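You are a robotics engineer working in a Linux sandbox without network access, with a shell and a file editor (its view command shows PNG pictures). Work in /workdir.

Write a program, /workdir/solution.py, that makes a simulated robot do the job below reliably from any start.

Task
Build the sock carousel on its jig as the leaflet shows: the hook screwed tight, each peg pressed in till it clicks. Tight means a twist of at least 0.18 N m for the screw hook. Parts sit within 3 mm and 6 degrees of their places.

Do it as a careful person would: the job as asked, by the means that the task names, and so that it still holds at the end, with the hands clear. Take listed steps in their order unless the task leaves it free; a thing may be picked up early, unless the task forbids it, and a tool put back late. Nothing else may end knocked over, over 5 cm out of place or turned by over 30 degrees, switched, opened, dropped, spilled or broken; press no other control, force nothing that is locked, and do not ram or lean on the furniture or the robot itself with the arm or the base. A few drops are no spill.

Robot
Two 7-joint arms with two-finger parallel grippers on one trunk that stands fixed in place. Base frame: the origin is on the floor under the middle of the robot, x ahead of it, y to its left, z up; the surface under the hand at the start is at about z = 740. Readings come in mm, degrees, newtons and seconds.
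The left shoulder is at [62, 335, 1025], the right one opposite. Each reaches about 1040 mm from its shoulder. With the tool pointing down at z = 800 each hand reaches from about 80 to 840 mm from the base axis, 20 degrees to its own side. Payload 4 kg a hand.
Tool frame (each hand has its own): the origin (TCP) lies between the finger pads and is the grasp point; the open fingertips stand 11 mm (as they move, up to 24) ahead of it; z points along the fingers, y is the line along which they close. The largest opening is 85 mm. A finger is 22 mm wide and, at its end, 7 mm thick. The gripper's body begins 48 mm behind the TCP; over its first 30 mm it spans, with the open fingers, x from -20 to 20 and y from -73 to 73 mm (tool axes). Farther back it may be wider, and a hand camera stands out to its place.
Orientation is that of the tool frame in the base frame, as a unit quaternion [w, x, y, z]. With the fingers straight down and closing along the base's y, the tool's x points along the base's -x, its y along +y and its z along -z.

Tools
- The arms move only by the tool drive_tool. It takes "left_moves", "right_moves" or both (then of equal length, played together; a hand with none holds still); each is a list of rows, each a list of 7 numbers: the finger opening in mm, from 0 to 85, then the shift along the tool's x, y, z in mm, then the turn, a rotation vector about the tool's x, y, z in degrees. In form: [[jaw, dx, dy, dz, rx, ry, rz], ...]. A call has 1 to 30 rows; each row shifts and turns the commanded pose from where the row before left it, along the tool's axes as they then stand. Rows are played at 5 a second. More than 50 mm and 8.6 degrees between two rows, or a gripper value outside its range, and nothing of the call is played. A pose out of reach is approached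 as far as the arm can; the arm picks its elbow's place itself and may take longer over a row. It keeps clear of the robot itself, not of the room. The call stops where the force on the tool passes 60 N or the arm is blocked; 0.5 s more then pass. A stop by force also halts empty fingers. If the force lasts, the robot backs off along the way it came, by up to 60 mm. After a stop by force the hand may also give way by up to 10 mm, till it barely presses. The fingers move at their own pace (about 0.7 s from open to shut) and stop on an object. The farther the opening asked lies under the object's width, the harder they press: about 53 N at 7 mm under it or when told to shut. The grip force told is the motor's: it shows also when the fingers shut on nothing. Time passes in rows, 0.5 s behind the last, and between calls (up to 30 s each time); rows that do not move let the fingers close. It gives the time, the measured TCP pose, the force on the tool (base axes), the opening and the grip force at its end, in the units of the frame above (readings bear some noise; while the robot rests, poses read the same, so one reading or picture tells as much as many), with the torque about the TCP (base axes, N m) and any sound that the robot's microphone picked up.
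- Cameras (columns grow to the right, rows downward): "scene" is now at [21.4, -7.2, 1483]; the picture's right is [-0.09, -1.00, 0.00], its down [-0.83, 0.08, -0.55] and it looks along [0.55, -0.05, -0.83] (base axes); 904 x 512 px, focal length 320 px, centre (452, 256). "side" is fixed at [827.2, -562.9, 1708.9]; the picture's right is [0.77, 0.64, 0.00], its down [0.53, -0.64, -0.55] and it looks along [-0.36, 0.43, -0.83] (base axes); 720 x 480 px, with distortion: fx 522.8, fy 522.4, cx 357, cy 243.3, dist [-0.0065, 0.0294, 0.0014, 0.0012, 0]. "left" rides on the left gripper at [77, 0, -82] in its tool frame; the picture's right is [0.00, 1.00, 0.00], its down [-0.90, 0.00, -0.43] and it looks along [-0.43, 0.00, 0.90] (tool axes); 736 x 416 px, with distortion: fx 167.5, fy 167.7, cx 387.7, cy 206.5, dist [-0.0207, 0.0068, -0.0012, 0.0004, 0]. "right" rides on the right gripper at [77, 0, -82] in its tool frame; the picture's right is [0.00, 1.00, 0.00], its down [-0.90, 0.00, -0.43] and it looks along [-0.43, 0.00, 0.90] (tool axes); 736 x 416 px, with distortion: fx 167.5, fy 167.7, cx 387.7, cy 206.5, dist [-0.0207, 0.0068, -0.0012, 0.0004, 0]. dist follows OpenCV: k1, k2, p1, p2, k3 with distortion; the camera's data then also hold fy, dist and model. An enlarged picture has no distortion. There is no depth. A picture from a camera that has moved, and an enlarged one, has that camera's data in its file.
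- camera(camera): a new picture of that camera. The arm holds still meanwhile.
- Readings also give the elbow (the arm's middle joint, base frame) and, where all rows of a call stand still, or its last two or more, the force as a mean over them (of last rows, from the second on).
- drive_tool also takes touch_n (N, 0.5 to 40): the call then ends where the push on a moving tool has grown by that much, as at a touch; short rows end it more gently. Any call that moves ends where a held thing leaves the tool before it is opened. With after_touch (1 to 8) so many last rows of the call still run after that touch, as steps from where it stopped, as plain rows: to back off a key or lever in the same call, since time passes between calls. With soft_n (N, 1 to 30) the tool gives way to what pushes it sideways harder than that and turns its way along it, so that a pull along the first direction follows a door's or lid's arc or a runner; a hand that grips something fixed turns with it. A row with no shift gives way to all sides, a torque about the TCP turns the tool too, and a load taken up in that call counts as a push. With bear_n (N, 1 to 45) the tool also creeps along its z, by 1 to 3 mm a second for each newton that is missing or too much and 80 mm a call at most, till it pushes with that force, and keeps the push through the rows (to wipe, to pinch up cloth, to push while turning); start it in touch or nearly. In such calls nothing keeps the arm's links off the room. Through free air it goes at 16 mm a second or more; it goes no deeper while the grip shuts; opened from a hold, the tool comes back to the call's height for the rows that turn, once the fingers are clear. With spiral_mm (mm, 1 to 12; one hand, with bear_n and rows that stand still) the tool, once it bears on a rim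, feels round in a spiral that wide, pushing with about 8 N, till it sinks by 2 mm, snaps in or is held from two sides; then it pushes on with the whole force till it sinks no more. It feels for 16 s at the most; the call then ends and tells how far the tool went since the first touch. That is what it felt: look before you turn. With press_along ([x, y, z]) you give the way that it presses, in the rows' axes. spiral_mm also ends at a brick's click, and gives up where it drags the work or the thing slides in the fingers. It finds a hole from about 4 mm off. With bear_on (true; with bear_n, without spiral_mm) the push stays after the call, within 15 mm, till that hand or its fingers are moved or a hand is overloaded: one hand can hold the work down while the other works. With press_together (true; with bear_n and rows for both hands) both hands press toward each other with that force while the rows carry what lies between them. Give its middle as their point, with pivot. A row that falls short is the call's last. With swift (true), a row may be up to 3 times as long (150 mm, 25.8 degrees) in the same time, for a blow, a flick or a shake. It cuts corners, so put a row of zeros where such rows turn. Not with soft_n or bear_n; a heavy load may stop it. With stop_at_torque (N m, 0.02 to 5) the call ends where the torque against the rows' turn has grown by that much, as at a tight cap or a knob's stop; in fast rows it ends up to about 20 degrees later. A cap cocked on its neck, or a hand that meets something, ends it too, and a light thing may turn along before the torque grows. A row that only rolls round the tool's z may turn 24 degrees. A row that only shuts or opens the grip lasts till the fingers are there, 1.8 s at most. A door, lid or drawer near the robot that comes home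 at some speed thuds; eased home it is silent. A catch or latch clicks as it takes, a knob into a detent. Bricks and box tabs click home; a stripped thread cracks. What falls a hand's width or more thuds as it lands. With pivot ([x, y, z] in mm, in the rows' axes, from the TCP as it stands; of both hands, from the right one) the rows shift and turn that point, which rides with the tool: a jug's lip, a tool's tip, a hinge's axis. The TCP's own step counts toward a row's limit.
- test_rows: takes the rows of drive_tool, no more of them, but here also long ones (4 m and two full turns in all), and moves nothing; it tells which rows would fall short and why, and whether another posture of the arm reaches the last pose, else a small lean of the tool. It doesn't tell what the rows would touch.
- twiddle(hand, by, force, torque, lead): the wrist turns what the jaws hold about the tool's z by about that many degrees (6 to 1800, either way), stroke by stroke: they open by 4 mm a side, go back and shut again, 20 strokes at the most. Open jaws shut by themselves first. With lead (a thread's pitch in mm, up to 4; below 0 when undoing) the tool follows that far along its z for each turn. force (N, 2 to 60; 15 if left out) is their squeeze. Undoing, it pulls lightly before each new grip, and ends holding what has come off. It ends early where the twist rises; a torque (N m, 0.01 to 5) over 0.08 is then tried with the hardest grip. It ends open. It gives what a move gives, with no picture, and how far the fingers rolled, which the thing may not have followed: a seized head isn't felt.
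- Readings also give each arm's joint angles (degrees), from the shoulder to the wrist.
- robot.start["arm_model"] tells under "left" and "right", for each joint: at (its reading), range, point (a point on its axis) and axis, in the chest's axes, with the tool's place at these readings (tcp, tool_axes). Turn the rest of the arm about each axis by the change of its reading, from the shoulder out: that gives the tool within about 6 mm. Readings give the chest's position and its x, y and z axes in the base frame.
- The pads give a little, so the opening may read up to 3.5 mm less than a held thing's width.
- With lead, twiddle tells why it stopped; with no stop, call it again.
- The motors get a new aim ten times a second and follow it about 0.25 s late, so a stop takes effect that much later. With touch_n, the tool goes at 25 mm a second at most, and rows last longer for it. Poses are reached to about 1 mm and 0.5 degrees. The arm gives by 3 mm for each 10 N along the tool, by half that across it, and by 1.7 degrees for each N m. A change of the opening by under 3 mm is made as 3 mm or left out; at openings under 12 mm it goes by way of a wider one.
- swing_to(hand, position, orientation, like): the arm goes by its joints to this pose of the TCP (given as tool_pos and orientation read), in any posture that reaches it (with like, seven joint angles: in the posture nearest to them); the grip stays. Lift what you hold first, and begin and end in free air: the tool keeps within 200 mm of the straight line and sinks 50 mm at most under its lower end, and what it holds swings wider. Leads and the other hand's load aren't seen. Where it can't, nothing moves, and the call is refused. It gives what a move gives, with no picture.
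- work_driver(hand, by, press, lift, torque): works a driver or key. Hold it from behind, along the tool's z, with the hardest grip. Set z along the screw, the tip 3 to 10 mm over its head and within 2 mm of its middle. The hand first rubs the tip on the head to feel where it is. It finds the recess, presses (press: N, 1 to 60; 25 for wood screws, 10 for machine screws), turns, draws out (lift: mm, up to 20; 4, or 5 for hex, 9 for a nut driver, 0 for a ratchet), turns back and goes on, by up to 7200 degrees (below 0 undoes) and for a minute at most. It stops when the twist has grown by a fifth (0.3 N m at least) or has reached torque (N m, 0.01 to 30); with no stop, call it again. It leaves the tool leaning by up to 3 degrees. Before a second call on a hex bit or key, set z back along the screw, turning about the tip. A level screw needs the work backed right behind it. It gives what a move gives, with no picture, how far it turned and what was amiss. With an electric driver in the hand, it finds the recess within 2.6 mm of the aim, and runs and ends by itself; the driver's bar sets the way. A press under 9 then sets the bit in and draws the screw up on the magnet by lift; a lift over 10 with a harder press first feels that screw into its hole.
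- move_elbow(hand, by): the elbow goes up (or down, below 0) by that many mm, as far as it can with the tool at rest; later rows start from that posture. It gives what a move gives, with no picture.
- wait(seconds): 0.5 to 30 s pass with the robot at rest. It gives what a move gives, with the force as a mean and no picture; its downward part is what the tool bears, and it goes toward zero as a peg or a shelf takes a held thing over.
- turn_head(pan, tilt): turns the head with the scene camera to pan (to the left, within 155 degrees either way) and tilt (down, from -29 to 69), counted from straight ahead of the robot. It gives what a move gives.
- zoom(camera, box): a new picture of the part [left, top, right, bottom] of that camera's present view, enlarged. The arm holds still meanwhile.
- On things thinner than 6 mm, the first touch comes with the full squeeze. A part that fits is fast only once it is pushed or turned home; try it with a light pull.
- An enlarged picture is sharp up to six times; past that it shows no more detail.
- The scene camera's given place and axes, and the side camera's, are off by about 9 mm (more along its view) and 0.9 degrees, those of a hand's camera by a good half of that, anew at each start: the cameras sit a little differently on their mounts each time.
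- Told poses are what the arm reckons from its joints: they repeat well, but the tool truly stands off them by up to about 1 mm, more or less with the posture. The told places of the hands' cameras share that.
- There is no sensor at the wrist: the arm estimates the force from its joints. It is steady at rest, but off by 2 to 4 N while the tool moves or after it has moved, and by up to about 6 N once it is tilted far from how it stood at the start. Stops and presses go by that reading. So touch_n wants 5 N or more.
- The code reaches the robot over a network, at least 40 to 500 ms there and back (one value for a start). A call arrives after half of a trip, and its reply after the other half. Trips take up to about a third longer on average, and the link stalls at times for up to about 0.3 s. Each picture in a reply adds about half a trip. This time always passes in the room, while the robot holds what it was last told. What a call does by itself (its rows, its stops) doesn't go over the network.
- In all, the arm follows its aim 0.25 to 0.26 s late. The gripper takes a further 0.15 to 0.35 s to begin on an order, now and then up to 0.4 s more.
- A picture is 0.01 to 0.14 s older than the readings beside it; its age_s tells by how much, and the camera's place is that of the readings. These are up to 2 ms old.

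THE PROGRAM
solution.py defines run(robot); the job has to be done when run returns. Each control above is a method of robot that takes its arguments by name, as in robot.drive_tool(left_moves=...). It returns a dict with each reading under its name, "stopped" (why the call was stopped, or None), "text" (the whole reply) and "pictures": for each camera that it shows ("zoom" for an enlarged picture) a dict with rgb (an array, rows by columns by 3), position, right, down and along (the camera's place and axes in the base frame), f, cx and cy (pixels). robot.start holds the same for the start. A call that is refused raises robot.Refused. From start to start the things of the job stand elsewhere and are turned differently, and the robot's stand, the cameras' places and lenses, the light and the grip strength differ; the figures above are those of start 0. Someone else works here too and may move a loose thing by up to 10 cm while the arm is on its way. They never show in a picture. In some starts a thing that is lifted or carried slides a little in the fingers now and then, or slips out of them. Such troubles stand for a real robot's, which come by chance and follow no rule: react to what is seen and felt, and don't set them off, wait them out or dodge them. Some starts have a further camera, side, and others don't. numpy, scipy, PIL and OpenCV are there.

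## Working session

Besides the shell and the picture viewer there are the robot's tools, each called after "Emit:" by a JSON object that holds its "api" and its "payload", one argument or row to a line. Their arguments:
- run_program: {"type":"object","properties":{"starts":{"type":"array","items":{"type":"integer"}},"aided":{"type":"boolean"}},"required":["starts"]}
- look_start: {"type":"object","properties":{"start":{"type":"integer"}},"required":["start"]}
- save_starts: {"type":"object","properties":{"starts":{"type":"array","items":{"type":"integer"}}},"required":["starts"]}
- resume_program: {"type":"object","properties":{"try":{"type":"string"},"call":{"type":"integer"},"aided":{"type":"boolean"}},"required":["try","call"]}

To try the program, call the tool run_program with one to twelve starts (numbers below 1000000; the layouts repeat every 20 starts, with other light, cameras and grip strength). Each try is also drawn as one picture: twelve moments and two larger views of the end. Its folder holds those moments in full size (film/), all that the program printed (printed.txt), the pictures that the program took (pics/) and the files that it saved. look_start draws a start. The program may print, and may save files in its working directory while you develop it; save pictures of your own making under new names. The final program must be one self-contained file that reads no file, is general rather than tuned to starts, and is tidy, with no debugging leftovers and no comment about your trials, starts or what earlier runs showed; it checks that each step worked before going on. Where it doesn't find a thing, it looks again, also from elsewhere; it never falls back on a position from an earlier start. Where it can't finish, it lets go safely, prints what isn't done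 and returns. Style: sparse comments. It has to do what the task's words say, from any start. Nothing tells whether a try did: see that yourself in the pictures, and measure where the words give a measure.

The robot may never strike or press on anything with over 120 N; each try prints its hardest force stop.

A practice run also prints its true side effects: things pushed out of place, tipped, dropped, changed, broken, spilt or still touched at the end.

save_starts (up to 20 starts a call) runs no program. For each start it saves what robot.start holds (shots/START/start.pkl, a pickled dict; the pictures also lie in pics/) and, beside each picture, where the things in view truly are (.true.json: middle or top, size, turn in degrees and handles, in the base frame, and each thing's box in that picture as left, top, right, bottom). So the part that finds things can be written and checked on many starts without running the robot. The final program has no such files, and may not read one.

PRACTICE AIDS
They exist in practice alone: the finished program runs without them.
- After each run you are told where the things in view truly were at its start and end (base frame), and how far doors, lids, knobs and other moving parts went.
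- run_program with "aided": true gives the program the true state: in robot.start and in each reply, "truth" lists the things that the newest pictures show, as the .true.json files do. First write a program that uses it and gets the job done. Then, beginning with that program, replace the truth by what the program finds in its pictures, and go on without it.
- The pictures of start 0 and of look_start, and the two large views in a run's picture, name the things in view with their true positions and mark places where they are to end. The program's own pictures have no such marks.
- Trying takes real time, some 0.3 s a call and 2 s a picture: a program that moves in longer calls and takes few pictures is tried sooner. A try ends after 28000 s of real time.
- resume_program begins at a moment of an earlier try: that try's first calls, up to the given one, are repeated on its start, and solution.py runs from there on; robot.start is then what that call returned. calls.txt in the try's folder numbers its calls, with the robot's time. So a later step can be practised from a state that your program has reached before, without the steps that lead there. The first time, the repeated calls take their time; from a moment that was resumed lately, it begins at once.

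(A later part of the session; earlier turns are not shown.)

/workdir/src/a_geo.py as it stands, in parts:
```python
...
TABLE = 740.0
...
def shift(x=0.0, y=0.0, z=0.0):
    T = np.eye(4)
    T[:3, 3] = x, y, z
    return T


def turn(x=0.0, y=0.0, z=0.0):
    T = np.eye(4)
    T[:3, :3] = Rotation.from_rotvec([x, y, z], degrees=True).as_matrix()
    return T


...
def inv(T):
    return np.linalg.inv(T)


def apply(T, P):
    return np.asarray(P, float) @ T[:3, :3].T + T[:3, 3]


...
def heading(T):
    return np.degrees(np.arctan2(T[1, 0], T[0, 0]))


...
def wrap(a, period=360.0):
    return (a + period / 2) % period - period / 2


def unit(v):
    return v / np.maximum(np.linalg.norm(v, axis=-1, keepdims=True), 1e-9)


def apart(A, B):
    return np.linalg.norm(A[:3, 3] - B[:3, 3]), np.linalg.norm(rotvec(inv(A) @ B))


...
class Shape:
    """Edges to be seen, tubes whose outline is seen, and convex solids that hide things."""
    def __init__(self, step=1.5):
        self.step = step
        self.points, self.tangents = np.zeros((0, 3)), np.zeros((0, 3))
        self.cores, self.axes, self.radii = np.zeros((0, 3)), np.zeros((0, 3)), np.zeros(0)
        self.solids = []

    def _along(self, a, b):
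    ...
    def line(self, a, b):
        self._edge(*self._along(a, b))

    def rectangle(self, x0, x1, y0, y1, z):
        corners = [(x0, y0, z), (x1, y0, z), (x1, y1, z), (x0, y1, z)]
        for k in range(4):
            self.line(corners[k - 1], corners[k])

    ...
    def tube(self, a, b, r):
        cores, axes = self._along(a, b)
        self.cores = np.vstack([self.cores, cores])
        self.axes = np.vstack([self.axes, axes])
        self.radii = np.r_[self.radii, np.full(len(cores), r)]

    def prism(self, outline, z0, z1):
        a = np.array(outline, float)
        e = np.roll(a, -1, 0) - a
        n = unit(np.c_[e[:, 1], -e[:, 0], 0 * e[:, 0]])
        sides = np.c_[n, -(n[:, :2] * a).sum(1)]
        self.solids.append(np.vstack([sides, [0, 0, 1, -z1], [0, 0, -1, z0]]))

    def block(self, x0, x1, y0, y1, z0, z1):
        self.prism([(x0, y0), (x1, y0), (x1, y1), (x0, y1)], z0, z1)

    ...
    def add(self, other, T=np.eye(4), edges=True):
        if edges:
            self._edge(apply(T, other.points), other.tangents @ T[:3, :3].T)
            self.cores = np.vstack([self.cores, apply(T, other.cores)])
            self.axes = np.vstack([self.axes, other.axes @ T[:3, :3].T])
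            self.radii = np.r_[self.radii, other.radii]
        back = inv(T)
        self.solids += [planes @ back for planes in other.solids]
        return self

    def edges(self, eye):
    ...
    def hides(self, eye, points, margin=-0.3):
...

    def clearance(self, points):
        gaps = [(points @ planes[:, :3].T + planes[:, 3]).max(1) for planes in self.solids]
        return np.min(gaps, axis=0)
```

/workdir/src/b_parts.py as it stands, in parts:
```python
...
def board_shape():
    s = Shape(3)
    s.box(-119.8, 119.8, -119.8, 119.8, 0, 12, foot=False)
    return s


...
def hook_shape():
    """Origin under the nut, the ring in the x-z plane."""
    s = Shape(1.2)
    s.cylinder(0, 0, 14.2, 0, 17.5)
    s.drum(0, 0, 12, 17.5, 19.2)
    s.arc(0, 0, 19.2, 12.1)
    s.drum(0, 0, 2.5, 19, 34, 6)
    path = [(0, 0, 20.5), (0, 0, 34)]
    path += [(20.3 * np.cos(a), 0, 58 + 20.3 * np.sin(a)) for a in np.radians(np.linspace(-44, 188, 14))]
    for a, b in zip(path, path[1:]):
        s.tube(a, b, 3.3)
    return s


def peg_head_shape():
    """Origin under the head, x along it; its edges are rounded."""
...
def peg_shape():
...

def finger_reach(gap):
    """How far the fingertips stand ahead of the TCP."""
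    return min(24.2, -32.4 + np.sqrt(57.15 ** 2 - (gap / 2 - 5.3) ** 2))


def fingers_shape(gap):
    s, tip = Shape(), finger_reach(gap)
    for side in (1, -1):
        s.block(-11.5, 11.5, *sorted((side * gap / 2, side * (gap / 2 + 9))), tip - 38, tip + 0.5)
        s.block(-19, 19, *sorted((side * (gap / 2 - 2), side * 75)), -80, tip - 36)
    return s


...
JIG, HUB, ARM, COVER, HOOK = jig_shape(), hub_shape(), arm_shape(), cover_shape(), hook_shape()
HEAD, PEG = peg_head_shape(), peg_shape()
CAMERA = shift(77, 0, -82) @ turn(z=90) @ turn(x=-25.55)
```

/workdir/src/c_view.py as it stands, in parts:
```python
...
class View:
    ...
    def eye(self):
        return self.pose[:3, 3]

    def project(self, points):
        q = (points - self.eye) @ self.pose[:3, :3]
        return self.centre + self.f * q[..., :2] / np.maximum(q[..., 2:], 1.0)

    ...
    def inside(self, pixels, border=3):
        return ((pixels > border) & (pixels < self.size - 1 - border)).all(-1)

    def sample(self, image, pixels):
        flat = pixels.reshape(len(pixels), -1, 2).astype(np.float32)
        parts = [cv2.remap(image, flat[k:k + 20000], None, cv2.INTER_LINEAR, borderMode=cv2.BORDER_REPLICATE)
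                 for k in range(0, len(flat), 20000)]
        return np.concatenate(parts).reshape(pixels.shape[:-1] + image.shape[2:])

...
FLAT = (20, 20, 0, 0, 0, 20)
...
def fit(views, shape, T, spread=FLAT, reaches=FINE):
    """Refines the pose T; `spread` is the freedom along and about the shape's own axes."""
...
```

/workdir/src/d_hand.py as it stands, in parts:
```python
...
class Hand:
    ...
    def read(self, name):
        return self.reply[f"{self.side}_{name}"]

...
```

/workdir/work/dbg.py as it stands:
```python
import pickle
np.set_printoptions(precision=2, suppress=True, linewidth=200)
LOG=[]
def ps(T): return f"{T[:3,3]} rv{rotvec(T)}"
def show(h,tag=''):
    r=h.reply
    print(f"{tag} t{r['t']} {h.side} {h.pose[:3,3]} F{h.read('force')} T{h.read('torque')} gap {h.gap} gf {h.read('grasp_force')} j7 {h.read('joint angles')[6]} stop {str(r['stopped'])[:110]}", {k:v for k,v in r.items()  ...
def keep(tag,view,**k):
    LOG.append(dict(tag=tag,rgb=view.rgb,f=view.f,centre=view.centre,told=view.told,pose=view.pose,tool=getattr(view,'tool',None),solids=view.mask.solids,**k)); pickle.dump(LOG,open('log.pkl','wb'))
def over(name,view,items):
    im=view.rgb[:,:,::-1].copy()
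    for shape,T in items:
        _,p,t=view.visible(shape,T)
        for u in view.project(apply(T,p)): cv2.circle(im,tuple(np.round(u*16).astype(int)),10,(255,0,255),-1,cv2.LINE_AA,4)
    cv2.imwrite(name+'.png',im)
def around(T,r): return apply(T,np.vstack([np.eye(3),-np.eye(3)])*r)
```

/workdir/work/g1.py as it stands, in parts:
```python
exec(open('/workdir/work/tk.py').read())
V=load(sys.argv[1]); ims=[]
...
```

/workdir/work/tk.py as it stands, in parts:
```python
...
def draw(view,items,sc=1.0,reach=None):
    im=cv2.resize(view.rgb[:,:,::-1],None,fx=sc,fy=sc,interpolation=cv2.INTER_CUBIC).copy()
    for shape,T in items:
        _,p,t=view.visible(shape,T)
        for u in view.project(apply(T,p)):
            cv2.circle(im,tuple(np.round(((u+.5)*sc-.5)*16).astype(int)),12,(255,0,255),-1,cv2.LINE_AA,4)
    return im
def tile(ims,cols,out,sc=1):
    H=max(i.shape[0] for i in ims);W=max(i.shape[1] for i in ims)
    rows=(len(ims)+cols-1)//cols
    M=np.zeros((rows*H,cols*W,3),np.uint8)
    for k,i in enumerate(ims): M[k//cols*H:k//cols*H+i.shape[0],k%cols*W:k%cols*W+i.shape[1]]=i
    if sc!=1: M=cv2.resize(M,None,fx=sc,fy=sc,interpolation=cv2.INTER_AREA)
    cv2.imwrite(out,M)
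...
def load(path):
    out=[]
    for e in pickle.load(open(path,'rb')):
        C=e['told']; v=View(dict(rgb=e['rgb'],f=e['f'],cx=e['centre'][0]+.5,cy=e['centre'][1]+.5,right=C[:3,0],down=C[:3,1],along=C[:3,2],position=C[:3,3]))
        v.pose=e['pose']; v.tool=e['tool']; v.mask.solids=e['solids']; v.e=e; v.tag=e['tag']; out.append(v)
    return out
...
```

View /workdir/work/m0.png

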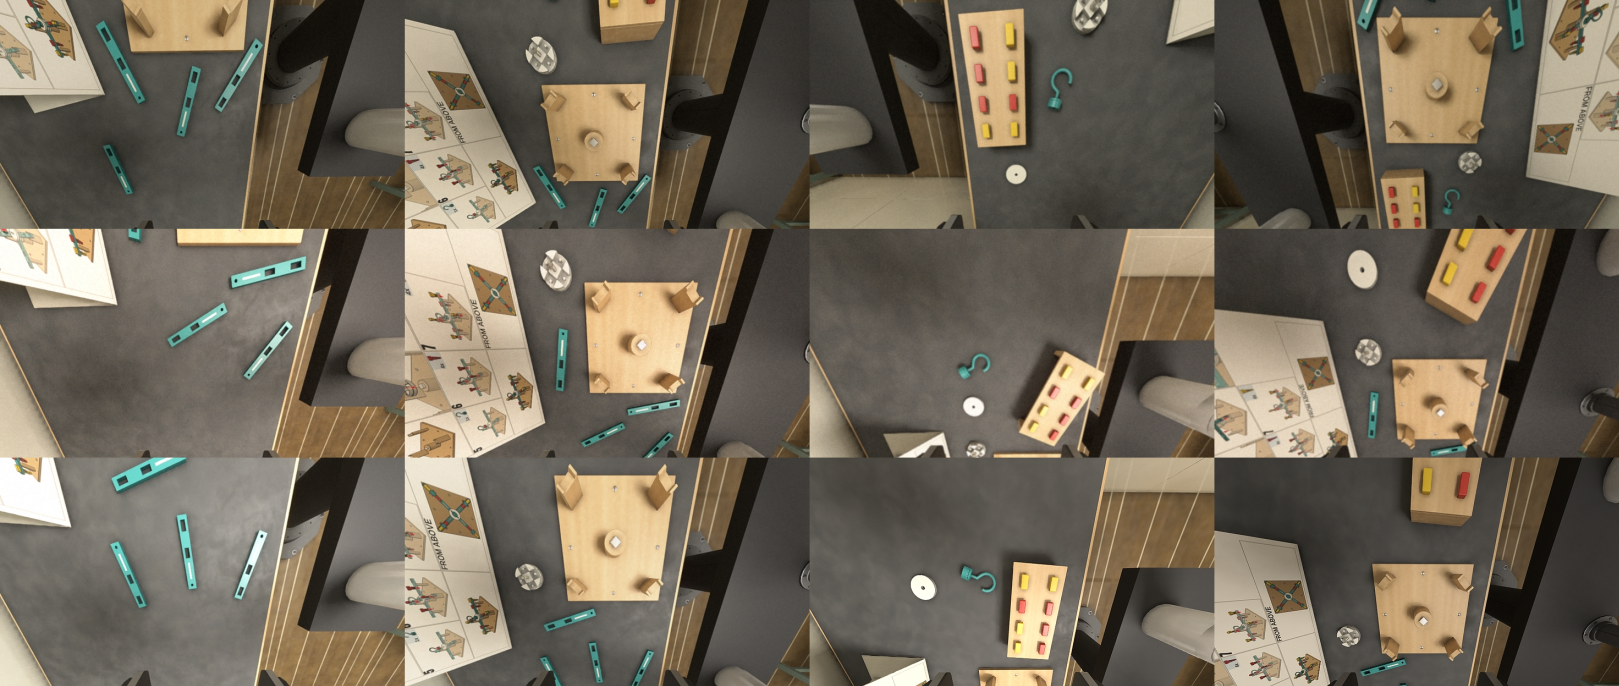

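```bash
cd /workdir && cat > work/col.py <<'E'
import sys; sys.path.insert(0,'work')
from tk import *
from collections import defaultdict
S=defaultdict(list)
for s in range(20):
    for v in load(glob.glob(f'runs/02[01]_start{s}/log.pkl')[0]):
        t=v.tone; L=t.mean(2); sat=np.ptp(t,axis=2)/(L+1)
        m=(sat<.22)&(L>30)&(L<150); cast=np.median(t[m]/L[m][:,None],0); S['cast'].append(np.r_[cast,np.median(L[m])])
        t=t/cast
        for th in v.e['truth']:
            c=np.array(th['centre'],float); n=th['name']; T=shift(*c)@turn(z=th['yaw'])
            if np.hypot(*(c-v.tool[:3,3])[:2])>260: continue
            P={'carousel arm':[[30,0,6],[-30,0,6]],'hub cover':[[15,0,5],[0,15,5]],'red hanging peg':[[0,0,37]],'yellow hanging peg':[[0,0,37]],'peg rest':[[0,0,35],[50,0,35]],'carousel hub':[[0,0,0]]}.get(n)
            if P is None: continue
            px=v.project(apply(T,P))
            if not v.inside(px,12).all(): continue
            best=[]
            for u in px.round().astype(int):
                w=t[u[1]-4:u[1]+5,u[0]-4:u[0]+5].reshape(-1,3)
                if 'arm' in n: k=np.argsort((w[:,1]-w[:,0])/w.mean(1))[-12]
                elif 'red' in n: k=np.argsort((w[:,0]-w[:,1])/w.mean(1))[-12]
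                elif 'yellow' in n: k=np.argsort((w[:,1]-w[:,2])/w.mean(1))[-12]
                else: k=np.argsort(w.mean(1))[-30]
                r,g,b=w[k]; l=w[k].mean(); best.append([(r-g)/l,(g-b)/l,(r-b)/l,l,l/np.median(L[m])])
            S[n]+=best if 'arm' not in n else [min(best)]
for k,a in S.items():
    print(k,len(a)); print(np.percentile(a,[0,2,50,98,100],axis=0).T)
E
python work/col.py
```

```text
cast 160
[[  0.97   0.98   1.04   1.1    1.1 ]
 [  0.99   1.     1.01   1.03   1.03]
 [  0.89   0.89   0.95   1.     1.01]
 [ 57.86  60.11  81.63 118.32 131.15]]
carousel arm 218
[[ -0.7   -0.68  -0.61  -0.27  -0.24]
 [ -0.07  -0.03   0.     0.03   0.07]
 [ -0.69  -0.67  -0.61  -0.29  -0.26]
 [ 46.3   71.85 124.89 209.08 226.1 ]
 [  0.52   0.96   1.47   2.02   2.34]]
carousel hub 60
[[ -0.02  -0.02   0.01   0.05   0.06]
 [ -0.08  -0.02   0.03   0.08   0.1 ]
 [ -0.09  -0.03   0.04   0.13   0.15]
 [106.6  116.69 175.29 225.37 233.63]
 [  1.44   1.68   2.27   2.8    2.96]]
hub cover 90
[[ -0.08  -0.06   0.01   0.03   0.03]
 [ -0.12  -0.09   0.02   0.05   0.07]
 [ -0.17  -0.17   0.04   0.07   0.1 ]
 [168.44 174.94 224.54 254.41 254.7 ]
 [  2.12   2.22   2.89   3.45   3.59]]
red hanging peg 261
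[[  0.05   0.24   1.04   1.25   1.28]
 [ -0.01   0.01   0.08   0.2    0.29]
 [  0.12   0.3    1.12   1.38   1.52]
 [ 41.33  55.68 114.05 194.18 221.41]
 [  0.48   0.79   1.44   2.33   2.5 ]]
yellow hanging peg 258
[[ -0.1   -0.02   0.19   0.3    0.36]
 [  0.2    0.26   0.78   0.88   0.92]
 [  0.21   0.34   0.96   1.16   1.25]
 [ 64.25  94.63 159.31 219.8  230.16]
 [  0.87   1.25   2.04   2.81   3.03]]
peg rest 120
[[ -0.03   0.01   0.17   0.21   0.24]
 [  0.1    0.12   0.23   0.29   0.3 ]
 [  0.13   0.14   0.4    0.5    0.53]
 [110.28 133.54 174.58 232.31 244.08]
 [  1.46   1.73   2.24   2.72   2.77]]
```

```bash
cd /workdir && python - <<'E'
s=open('src/a_geo.py').read()
s=s.replace("        self.solids = []\n","        self.solids, self.corners = [], []\n")
s=s.replace("""[0, 0, -1, z0]]))
""","""[0, 0, -1, z0]]))
        self.corners.append(np.array([(x, y, z) for x, y in outline for z in (z0, z1)], float))
""")
s=s.replace("""        self.solids += [planes @ back for planes in other.solids]
""","""        self.solids += [planes @ back for planes in other.solids]
        self.corners += [apply(T, corners) for corners in other.corners]
""")
s=s.replace("""    def clearance(self, points):""","""    def outline(self, project, size):
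        \"\"\"The solids as a mask, given a projection of points to pixels.\"\"\"
        mask = np.zeros(size[::-1], np.uint8)
        for corners in self.corners:
            pixels = np.clip(project(corners), -4000, 4000)
            cv2.fillConvexPoly(mask, cv2.convexHull(np.round(pixels * 8).astype(np.int32)), 1, cv2.LINE_8, 3)
        return mask

    def clearance(self, points):""")
s=s.replace("""def unit(v):""","""def ramp(value, low, high):
    return np.clip((value - low) / (high - low), 0, 1)


def unit(v):""")
open('src/a_geo.py','w').write(s)
s=open('src/b_parts.py').read()
s=s.replace("""        s.tube(a, b, 3.3)
    return s
""","""        s.tube(a, b, 3.3)
    for x, _, z in path[1:]:
        s.block(x - 2.2, x + 2.2, -2.2, 2.2, z - 2.2, z + 2.2)
    return s
""")
s=s.replace("""def finger_reach(gap):""",'''def rest_shape():
    s = Shape(3)
    s.block(-110, 110, -55, 55, 0, 70)
    s.rectangle(-110, 110, -55, 55, 70)
    return s


def leaflet_shape():
    """Origin on the table in the middle of the front edge, x toward the back."""
    s, side = Shape(5), Shape()
    side.prism([(0, 0), (195, 0), (124, 266)], -210, 210)
    s.line((0, -210, 0), (0, 210, 0))
    for y in (-210, 210):
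        s.line((0, y, 0), (124, y, 266))
    return s.add(side, turn(x=90))


def finger_reach(gap):''')
s=s.replace("""HEAD, PEG = peg_head_shape(), peg_shape()
""","""HEAD, PEG, REST, LEAFLET = peg_head_shape(), peg_shape(), rest_shape(), leaflet_shape()
HOLES = [shift(x, y, 70) for x in (-75, -25, 25, 75) for y in (-30, 30)]
""")
open('src/b_parts.py','w').write(s)
s=open('work/dbg.py').read()
s=s.replace("solids=view.mask.solids,","solids=view.mask.solids,corners=view.mask.corners,")
open('work/dbg.py','w').write(s)
s=open('work/tk.py').read()
s=s.replace("v.mask.solids=e['solids'];","v.mask.solids=e['solids']; v.mask.corners=e.get('corners') or Shape().add(fingers_shape(85),e['tool']).corners;")
open('work/tk.py','w').write(s)
E
cat > src/e_find.py <<'E'
# ---------------------------------------------------------------- finding things

CELL = 2.5
GROUND = np.stack(np.meshgrid(np.arange(80, 980, CELL), np.arange(-720, 720, CELL)), -1)


def tints(view):
    """How much each pixel is of each of the kit's colours, from 0 to 1."""
    tone = view.tone + 2
    light = tone.mean(2)
    dull = (np.ptp(tone, axis=2) < 0.22 * light) & (light > 30) & (light < 150)
    dark = 80.0
    if dull.mean() > 0.15:
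        tone = tone / np.median(tone[dull] / light[dull, None], axis=0)
        dark = np.median(light[dull])
    r, g, b = np.moveaxis(tone / (light[..., None] + 8), 2, 0)
    grey = 1 - ramp(np.abs(r - b), 0.14, 0.26)
    bright = ramp(np.log(light / dark), 0.1, 0.75)
    return {"teal": ramp(np.minimum(g, b) - r, 0.05, 0.13),
            "white": bright * grey,
            "wood": ramp(r - b, 0.05, 0.2) * ramp(light / dark, 1.0, 1.4),
            "red": ramp((r - g) - 1.3 * (g - b), 0.08, 0.2) * ramp(r - g, 0.15, 0.3),
            "yellow": ramp((g - b) - 1.3 * (r - g), 0.1, 0.22) * ramp(g - b, 0.25, 0.4),
            "table": grey * (1 - ramp(light / dark, 1.6, 2.0)) * ramp(light / dark, 0.3, 0.45)}


def colour_share(view, shape, T, colour):
    """How much of what the picture shows of the shape at T has the colour."""
    own = shape.outline(lambda points: view.project(apply(T, points)), view.size)
    own[view.mask.outline(view.project, view.size) > 0] = 0
    return tints(view)[colour][own > 0].mean() if own.sum() > 20 else 0.0


def footprint(shape, T, half):
    return shape.outline(lambda points: apply(T, points)[:, :2] / CELL + half, (2 * half + 1,) * 2)


def grown(mask, mm):
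    return cv2.dilate(mask, cv2.getStructuringElement(cv2.MORPH_ELLIPSE, (2 * int(mm / CELL) + 1,) * 2))


class Survey:
    """Pictures of the table from above, merged into ground plans."""

    def __init__(self, views):
        self.views = views
        self.tints = [tints(view) for view in views]
        self.known = Shape()

    def plan(self, colour, height):
        points = np.dstack([GROUND, np.full(GROUND.shape[:2], TABLE + height)])
        total, weight = np.zeros(GROUND.shape[:2], np.float32), 1e-6
        for view, tint in zip(self.views, self.tints):
            pixels = view.project(points)
            free = 1 - Shape().add(view.mask).add(self.known).outline(view.project, view.size)
            steep = unit(view.eye - points)[..., 2] ** 12
            w = view.sample(cv2.erode(free, None).astype(np.float32), pixels) * view.inside(pixels) * steep
            total += w * view.sample(tint[colour].astype(np.float32), pixels)
            weight = weight + w
        return (total / weight).astype(np.float32)

    def search(self, colour, height, shape, lie, yaws, count, rim=None):
        """The best places for the shape, lying as `lie` says, with their scores."""
        plan = self.plan(colour, height)
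        half = int((max(np.linalg.norm(apply(lie, c)[:, :2], axis=1).max() for c in shape.corners) + 30) / CELL)
        best, turned = np.full(plan.shape, -1.0), np.zeros(plan.shape)
        for yaw in yaws:
            own = footprint(shape, turn(z=yaw) @ lie, half)
            band = footprint(rim, turn(z=yaw), half) if rim else grown(own, 13) - grown(own, 3)
            score = cv2.filter2D(plan, -1, own / own.sum() - band / band.sum(), borderType=cv2.BORDER_CONSTANT)
            turned[score > best] = yaw
            best = np.maximum(best, score)
        found = []
        for _ in range(count):
            cell = np.unravel_index(best.argmax(), best.shape)
            T = shift(*GROUND[cell], TABLE) @ turn(z=turned[cell]) @ lie
            found.append((best[cell], T))
            taken = shape.outline(lambda p: (apply(T, p)[:, :2] - GROUND[0, 0]) / CELL, best.shape[::-1])
            best[(grown(taken, 15) > 0) | (np.linalg.norm(GROUND - GROUND[cell], axis=2) < 20)] = -1
        return found

    def showing(self, shape, T, count=2):
        """The pictures that show the shape at T best."""
        points = apply(T, shape.points[::4])

        def worth(view):
            seen = view.inside(view.project(points)) & ~view.mask.hides(view.eye, points)
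            return seen.mean() ** 2 * view.f / np.linalg.norm(view.eye - T[:3, 3]) ** 2
        return sorted(self.views, key=worth, reverse=True)[:count]

    def refine(self, shape, T, spread=FLAT, count=1):
        return fit(self.showing(shape, T, count), shape, T, spread, (8, 6, 4, 3, 2, 2))

    def jig(self):
        score, T = self.search("wood", 12, board_shape(), np.eye(4), range(-45, 45, 3), 1)[0]
        T, share = self.refine(JIG, T @ turn(z=45), (20, 20, 5, 0, 0, 10))
        return T if score > 0.4 and share > 0.3 else None

    def rest(self):
        score, T = self.search("wood", 70, REST, np.eye(4), range(0, 180, 4), 1)[0]
        return self.refine(REST, T)[0] if score > 0.4 else None

    def leaflet(self):
        foot, front = Shape(), Shape()
        foot.block(2, 22, -210, 210, 0, 1)
        front.block(-22, -2, -210, 210, 0, 1)
        score, T = self.search("white", 0, foot, np.eye(4), range(-50, 51, 2), 1, front)[0]
        return self.refine(LEAFLET, T, count=3)[0] if score > 0.25 else None
E
cat > work/t1.py <<'E'
import sys,time; sys.path.insert(0,'work')
from tk import *
ims=[]
J={}
for s in range(20):
    vs=load(glob.glob(f'runs/02[01]_start{s}/log.pkl')[0]); tr={}
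    for v in vs:
        for t in v.e['truth']: tr[(t['name'],tuple(t['centre']))]=t
    t0=time.time()
    S=Survey([vs[k] for k in (0,1,4,5)])
    sj=S.search("wood", 12, board_shape(), np.eye(4), range(-45, 45, 3), 2); j=S.jig(); 
    sh=S.refine(JIG,j)[1]
    S.known.add(JIG,j)
    sr=S.search("wood", 70, REST, np.eye(4), range(0, 180, 4), 2); r=S.rest(); l=S.leaflet()
    R=[t for (n,c),t in tr.items() if n=='peg rest'][0]; Lf=[t for (n,c),t in tr.items() if 'leaflet' in n][0]
    print(s,'jig',j[:3,3],round(heading(j)-45),[round(a,2) for a,_ in sj],round(sh,2),'rest',r[:2,3]-R['centre'][:2],round(wrap(heading(r)-R['yaw'],180),1),[round(a,2) for a,_ in sr],'leaf',None if l is None else (apply(inv(l),Lf['centre'])[:2],round(wrap(heading(l)-Lf['yaw']-90),1)),round(time.time()-t0,1))
    J[s]=(j,r,l,list(tr.values()))
    if s in(0,8,13): ims+=[draw(v,[(JIG,j),(REST,r),(LEAFLET,l)]) for v in S.views]
tile(ims,4,'work/m0.png',.55); pickle.dump(J,open('work/layouts.pkl','wb'))
E
python work/t1.py
```

```text
Traceback (most recent call last):
  File "/workdir/work/t1.py", line 15, in <module>
    R=[t for (n,c),t in tr.items() if n=='peg rest'][0]; Lf=[t for (n,c),t in tr.items() if 'leaflet' in n][0]
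                                                            ~~~~~~~~~~~~~~~~~~~~~~~~~~~~~~~~~~~~~~~~~~~~~~~^^^
IndexError: list index out of range
```

View /workdir/work/m0.png

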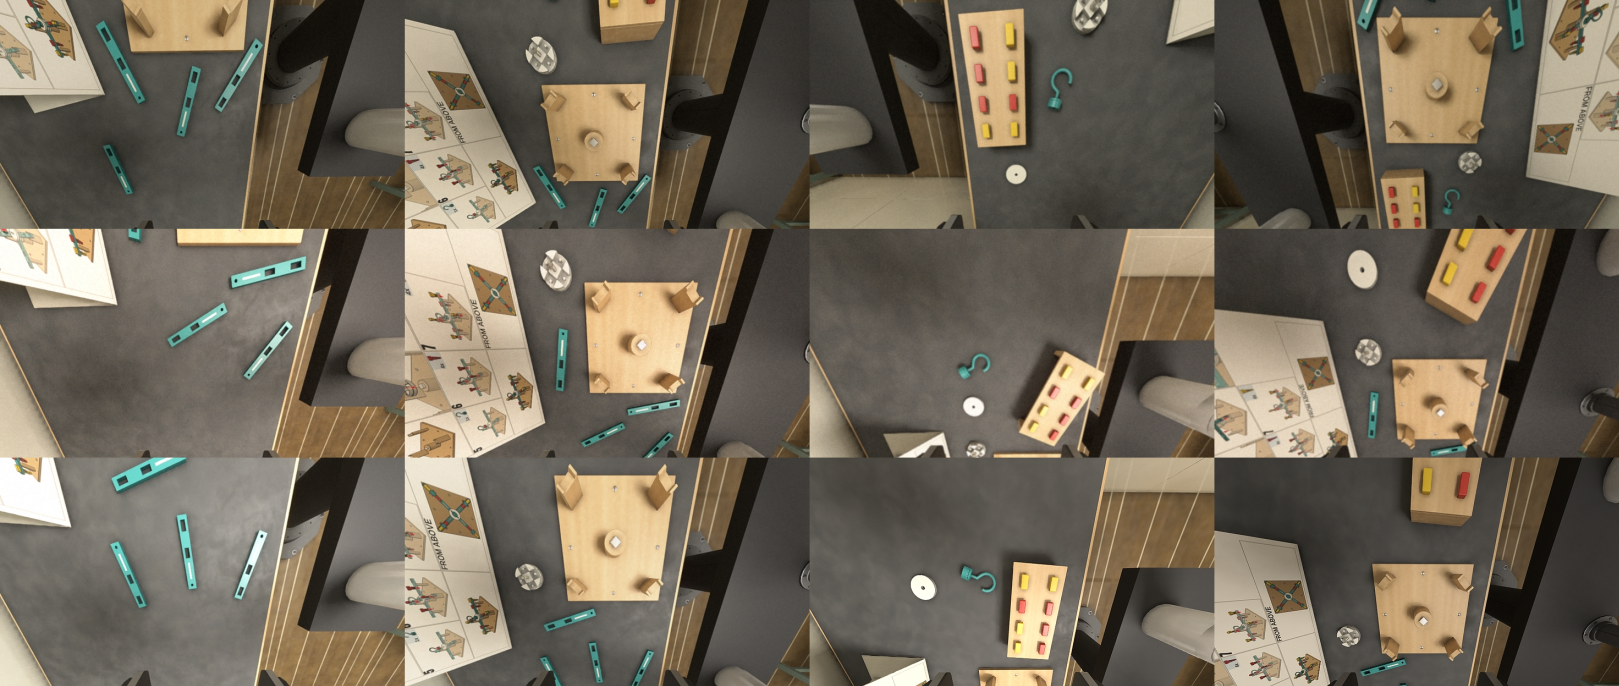

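```bash
cd /workdir && sed -i "s/Lf=\[t for (n,c),t in tr.items() if 'leaflet' in n\]\[0\]/Lf=([t for (n,c),t in tr.items() if 'leaflet' in n]+[dict(centre=[0,0,0],yaw=0)])[0]/" work/t1.py && python work/t1.py
```

```text
0 jig [511.84  57.66 735.18] 0 [np.float64(0.89), np.float64(0.5)] 0.8 rest [ 6.69 -1.26] 0.4 [np.float64(0.81), np.float64(0.52)] leaf (array([-751.05,   98.55]), np.float64(-78.7)) 4.3
1 jig [418.37   5.25 728.33] 0 [np.float64(0.86), np.float64(0.48)] 0.72 rest [-0.79  5.81] 0.2 [np.float64(0.92), np.float64(0.31)] leaf (array([-703.69, -197.82]), np.float64(-98.7)) 4.2
2 jig [361.76 -46.07 729.37] 0 [np.float64(0.76), np.float64(0.46)] 0.79 rest [6.14 2.33] -0.4 [np.float64(0.83), np.float64(0.31)] leaf (array([90.94, -4.41]), np.float64(2.0)) 3.5
3 jig [416.29  50.06 746.  ] 0 [np.float64(0.88), np.float64(0.5)] 0.76 rest [ 2.88 -2.24] -0.5 [np.float64(0.82), np.float64(0.61)] leaf (array([-676.94,   73.7 ]), np.float64(-86.8)) 3.4
4 jig [408.75  11.13 742.61] 0 [np.float64(0.85), np.float64(0.45)] 0.73 rest [-5.04 11.12] -0.4 [np.float64(0.85), np.float64(0.6)] leaf (array([98.36, -5.5 ]), np.float64(0.1)) 3.5
5 jig [370.03 152.17 738.83] 1 [np.float64(0.81), np.float64(0.45)] 0.68 rest [-0.77  4.59] -0.3 [np.float64(0.85), np.float64(0.39)] leaf (array([83.24, -3.35]), np.float64(0.1)) 3.4
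6 jig [510.38  58.09 733.5 ] 0 [np.float64(0.83), np.float64(0.5)] 0.77 rest [-2.47 -5.4 ] -0.3 [np.float64(0.86), np.float64(0.43)] leaf (array([-795.1 ,  -96.18]), np.float64(-87.3)) 3.4
7 jig [363.89 104.19 737.02] 0 [np.float64(0.86), np.float64(0.45)] 0.79 rest [0.8  0.82] 0.3 [np.float64(0.81), np.float64(0.47)] leaf (array([93.42, -1.71]), np.float64(0.3)) 2.9
8 jig [409.23   2.85 740.47] 0 [np.float64(0.77), np.float64(0.46)] 0.77 rest [ 9.66 -3.55] 0.3 [np.float64(0.69), np.float64(0.42)] leaf (array([97.36, -4.34]), np.float64(-0.4)) 3.5
9 jig [457.4   55.36 729.49] 0 [np.float64(0.79), np.float64(0.48)] 0.77 rest [ 5.2  -7.23] -0.5 [np.float64(0.77), np.float64(0.41)] leaf (array([-751.21,  -93.95]), np.float64(-90.7)) 3.5
10 jig [366.4   90.48 733.96] 0 [np.float64(0.83), np.float64(0.44)] 0.73 rest [ 3.31 14.4 ] 1.1 [np.float64(0.74), np.float64(0.32)] leaf (array([89.65,  9.44]), np.float64(-0.2)) 3.5
11 jig [464.51   4.32 749.38] 0 [np.float64(0.64), np.float64(0.47)] 0.83 rest [2.21 1.13] -1.6 [np.float64(0.82), np.float64(0.5)] leaf (array([-778.7 ,   29.98]), np.float64(-87.6)) 3.5
12 jig [414.92 149.71 743.16] 0 [np.float64(0.86), np.float64(0.47)] 0.73 rest [8.79 2.15] -0.5 [np.float64(0.81), np.float64(0.44)] leaf (array([88.74,  1.6 ]), np.float64(0.2)) 3.7
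13 jig [463.4  -54.   736.09] 0 [np.float64(0.94), np.float64(0.45)] 0.84 rest [ 1.2  -7.92] -0.5 [np.float64(0.82), np.float64(0.32)] leaf (array([-766.19,  -22.72]), np.float64(-91.8)) 3.8
14 jig [510.56  54.94 738.21] 0 [np.float64(0.88), np.float64(0.48)] 0.87 rest [-2.96  4.31] 0.6 [np.float64(0.84), np.float64(0.5)] leaf (array([-808.2 ,   -6.43]), np.float64(-87.0)) 3.8
15 jig [409.84  -0.89 739.22] 0 [np.float64(0.84), np.float64(0.47)] 0.74 rest [-2.36 -0.8 ] 0.4 [np.float64(0.91), np.float64(0.57)] leaf (array([-707.88,   91.47]), np.float64(-82.2)) 3.8
16 jig [509.86  46.27 739.35] 0 [np.float64(0.9), np.float64(0.47)] 0.79 rest [-2.85 -5.58] -0.6 [np.float64(0.92), np.float64(0.49)] leaf (array([-809.16,   44.23]), np.float64(-85.0)) 3.9
17 jig [369.33  -4.32 741.77] 0 [np.float64(0.85), np.float64(0.47)] 0.67 rest [ 3.82 -2.54] -0.0 [np.float64(0.93), np.float64(0.44)] leaf (array([84.84,  4.73]), np.float64(0.7)) 3.8
18 jig [612.64 105.49 732.64] 0 [np.float64(0.71), np.float64(0.47)] 0.83 rest [ -6.06 -11.46] 0.0 [np.float64(0.82), np.float64(0.43)] leaf (array([-879.3 ,  -91.56]), np.float64(-91.8)) 3.8
19 jig [458.8   -3.4  746.19] 0 [np.float64(0.93), np.float64(0.48)] 0.82 rest [-2.35 -1.78] 0.0 [np.float64(0.87), np.float64(0.35)] leaf (array([-748.37,   18.14]), np.float64(-94.0)) 3.8
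```

View /workdir/work/m0.png

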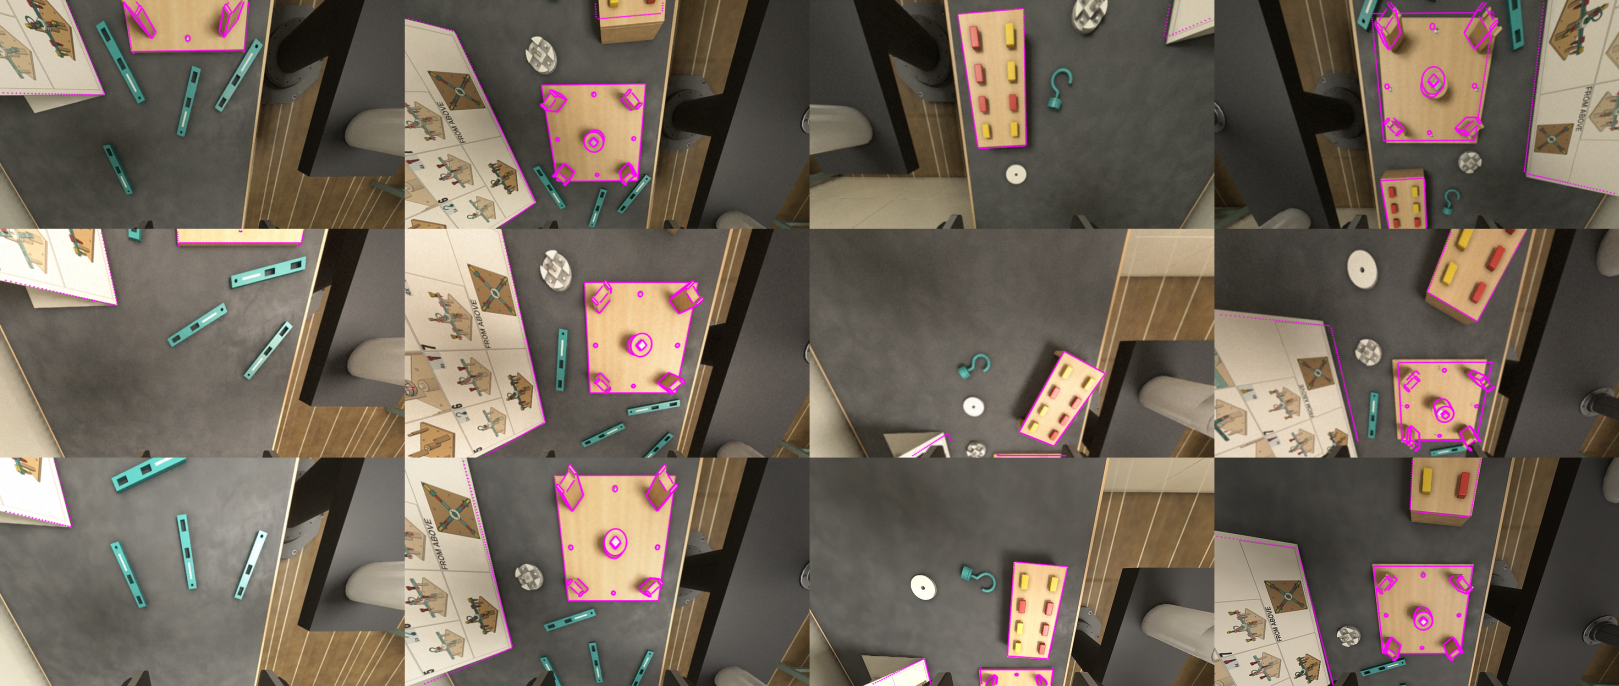

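```bash
cd /workdir && python - <<'E'
import sys; sys.path.insert(0,'work')
from tk import *
H=shift(571.77,-286.69,754.37)@turn(-3.53,120.55,104.88)
ax=H[:3,2]; a=np.degrees(np.arctan2(ax[1],ax[0])); L=turn(z=-a)@shift(-571.77,-286.69*-1,-740)@H
print(a,L); 
for p in (96,97):
  for r in (72,74,76,104,106,108,-72,-74,-76,-104,-106,-108):
    M=shift(z=14.4)@turn(y=p)@turn(z=r)
    if apart(M,L)[1]<3: print(p,r,apart(M,L))
P=apply(L,HOOK.cores); print(P[:,2].min()-3.3, apply(L,HOOK.points)[:,2].min(), apply(L,[0,0,41]))
J=pickle.load(open('work/layouts.pkl','rb'))
print([(t['tilt'],t['size'],t['foot_top_z']) for s in J for t in J[s][3] if 'hook' in t['name']][:20])
E
```

```text
76.50996282501136 [[-0.03  0.1   0.99  0.  ]
 [ 0.96  0.29  0.    0.  ]
 [-0.29  0.95 -0.1  14.37]
 [ 0.    0.    0.    1.  ]]
96 72 (np.float64(0.029999999999995808), np.float64(1.1560692664000223))
96 74 (np.float64(0.029999999999995808), np.float64(0.8455172415470552))
96 76 (np.float64(0.029999999999995808), np.float64(2.8448729933389076))
97 72 (np.float64(0.029999999999995808), np.float64(1.5540823490829516))
97 74 (np.float64(0.029999999999995808), np.float64(1.339250621112702))
-1.1111813185861985 -1.5596314538228349 [40.78  0.   10.11]
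[(97, [48.0, 28.0, 82.0], [726.0, 775.0]), (97, [48.0, 28.0, 82.0], [726.0, 775.0]), (97, [48.0, 28.0, 82.0], [726.0, 775.0]), (97, [48.0, 28.0, 82.0], [726.0, 775.0]), (97, [48.0, 28.0, 82.0], [726.0, 775.0]), (97, [48.0, 28.0, 82.0], [726.0, 775.0]), (97, [48.0, 28.0, 82.0], [726.0, 775.0]), (97, [48.0, 28.0, 82.0], [726.0, 775.0]), (97, [48.0, 28.0, 82.0], [726.0, 775.0]), (97, [48.0, 28.0, 82.0], [726.0, 775.0]), (97, [48.0, 28.0, 82.0], [726.0, 775.0]), (97, [48.0, 28.0, 82.0], [726.0, 775.0]), (97, [48.0, 28.0, 82.0], [726.0, 775.0]), (97, [48.0, 28.0, 82.0], [726.0, 775.0]), (97, [48.0, 28.0, 82.0], [726.0, 775.0]), (97, [48.0, 28.0, 82.0], [726.0, 775.0]), (97, [48.0, 28.0, 82.0], [726.0, 775.0]), (97, [48.0, 28.0, 82.0], [726.0, 775.0]), (97, [48.0, 28.0, 82.0], [726.0, 775.0]), (97, [48.0, 28.0, 82.0], [726.0, 775.0])]
```

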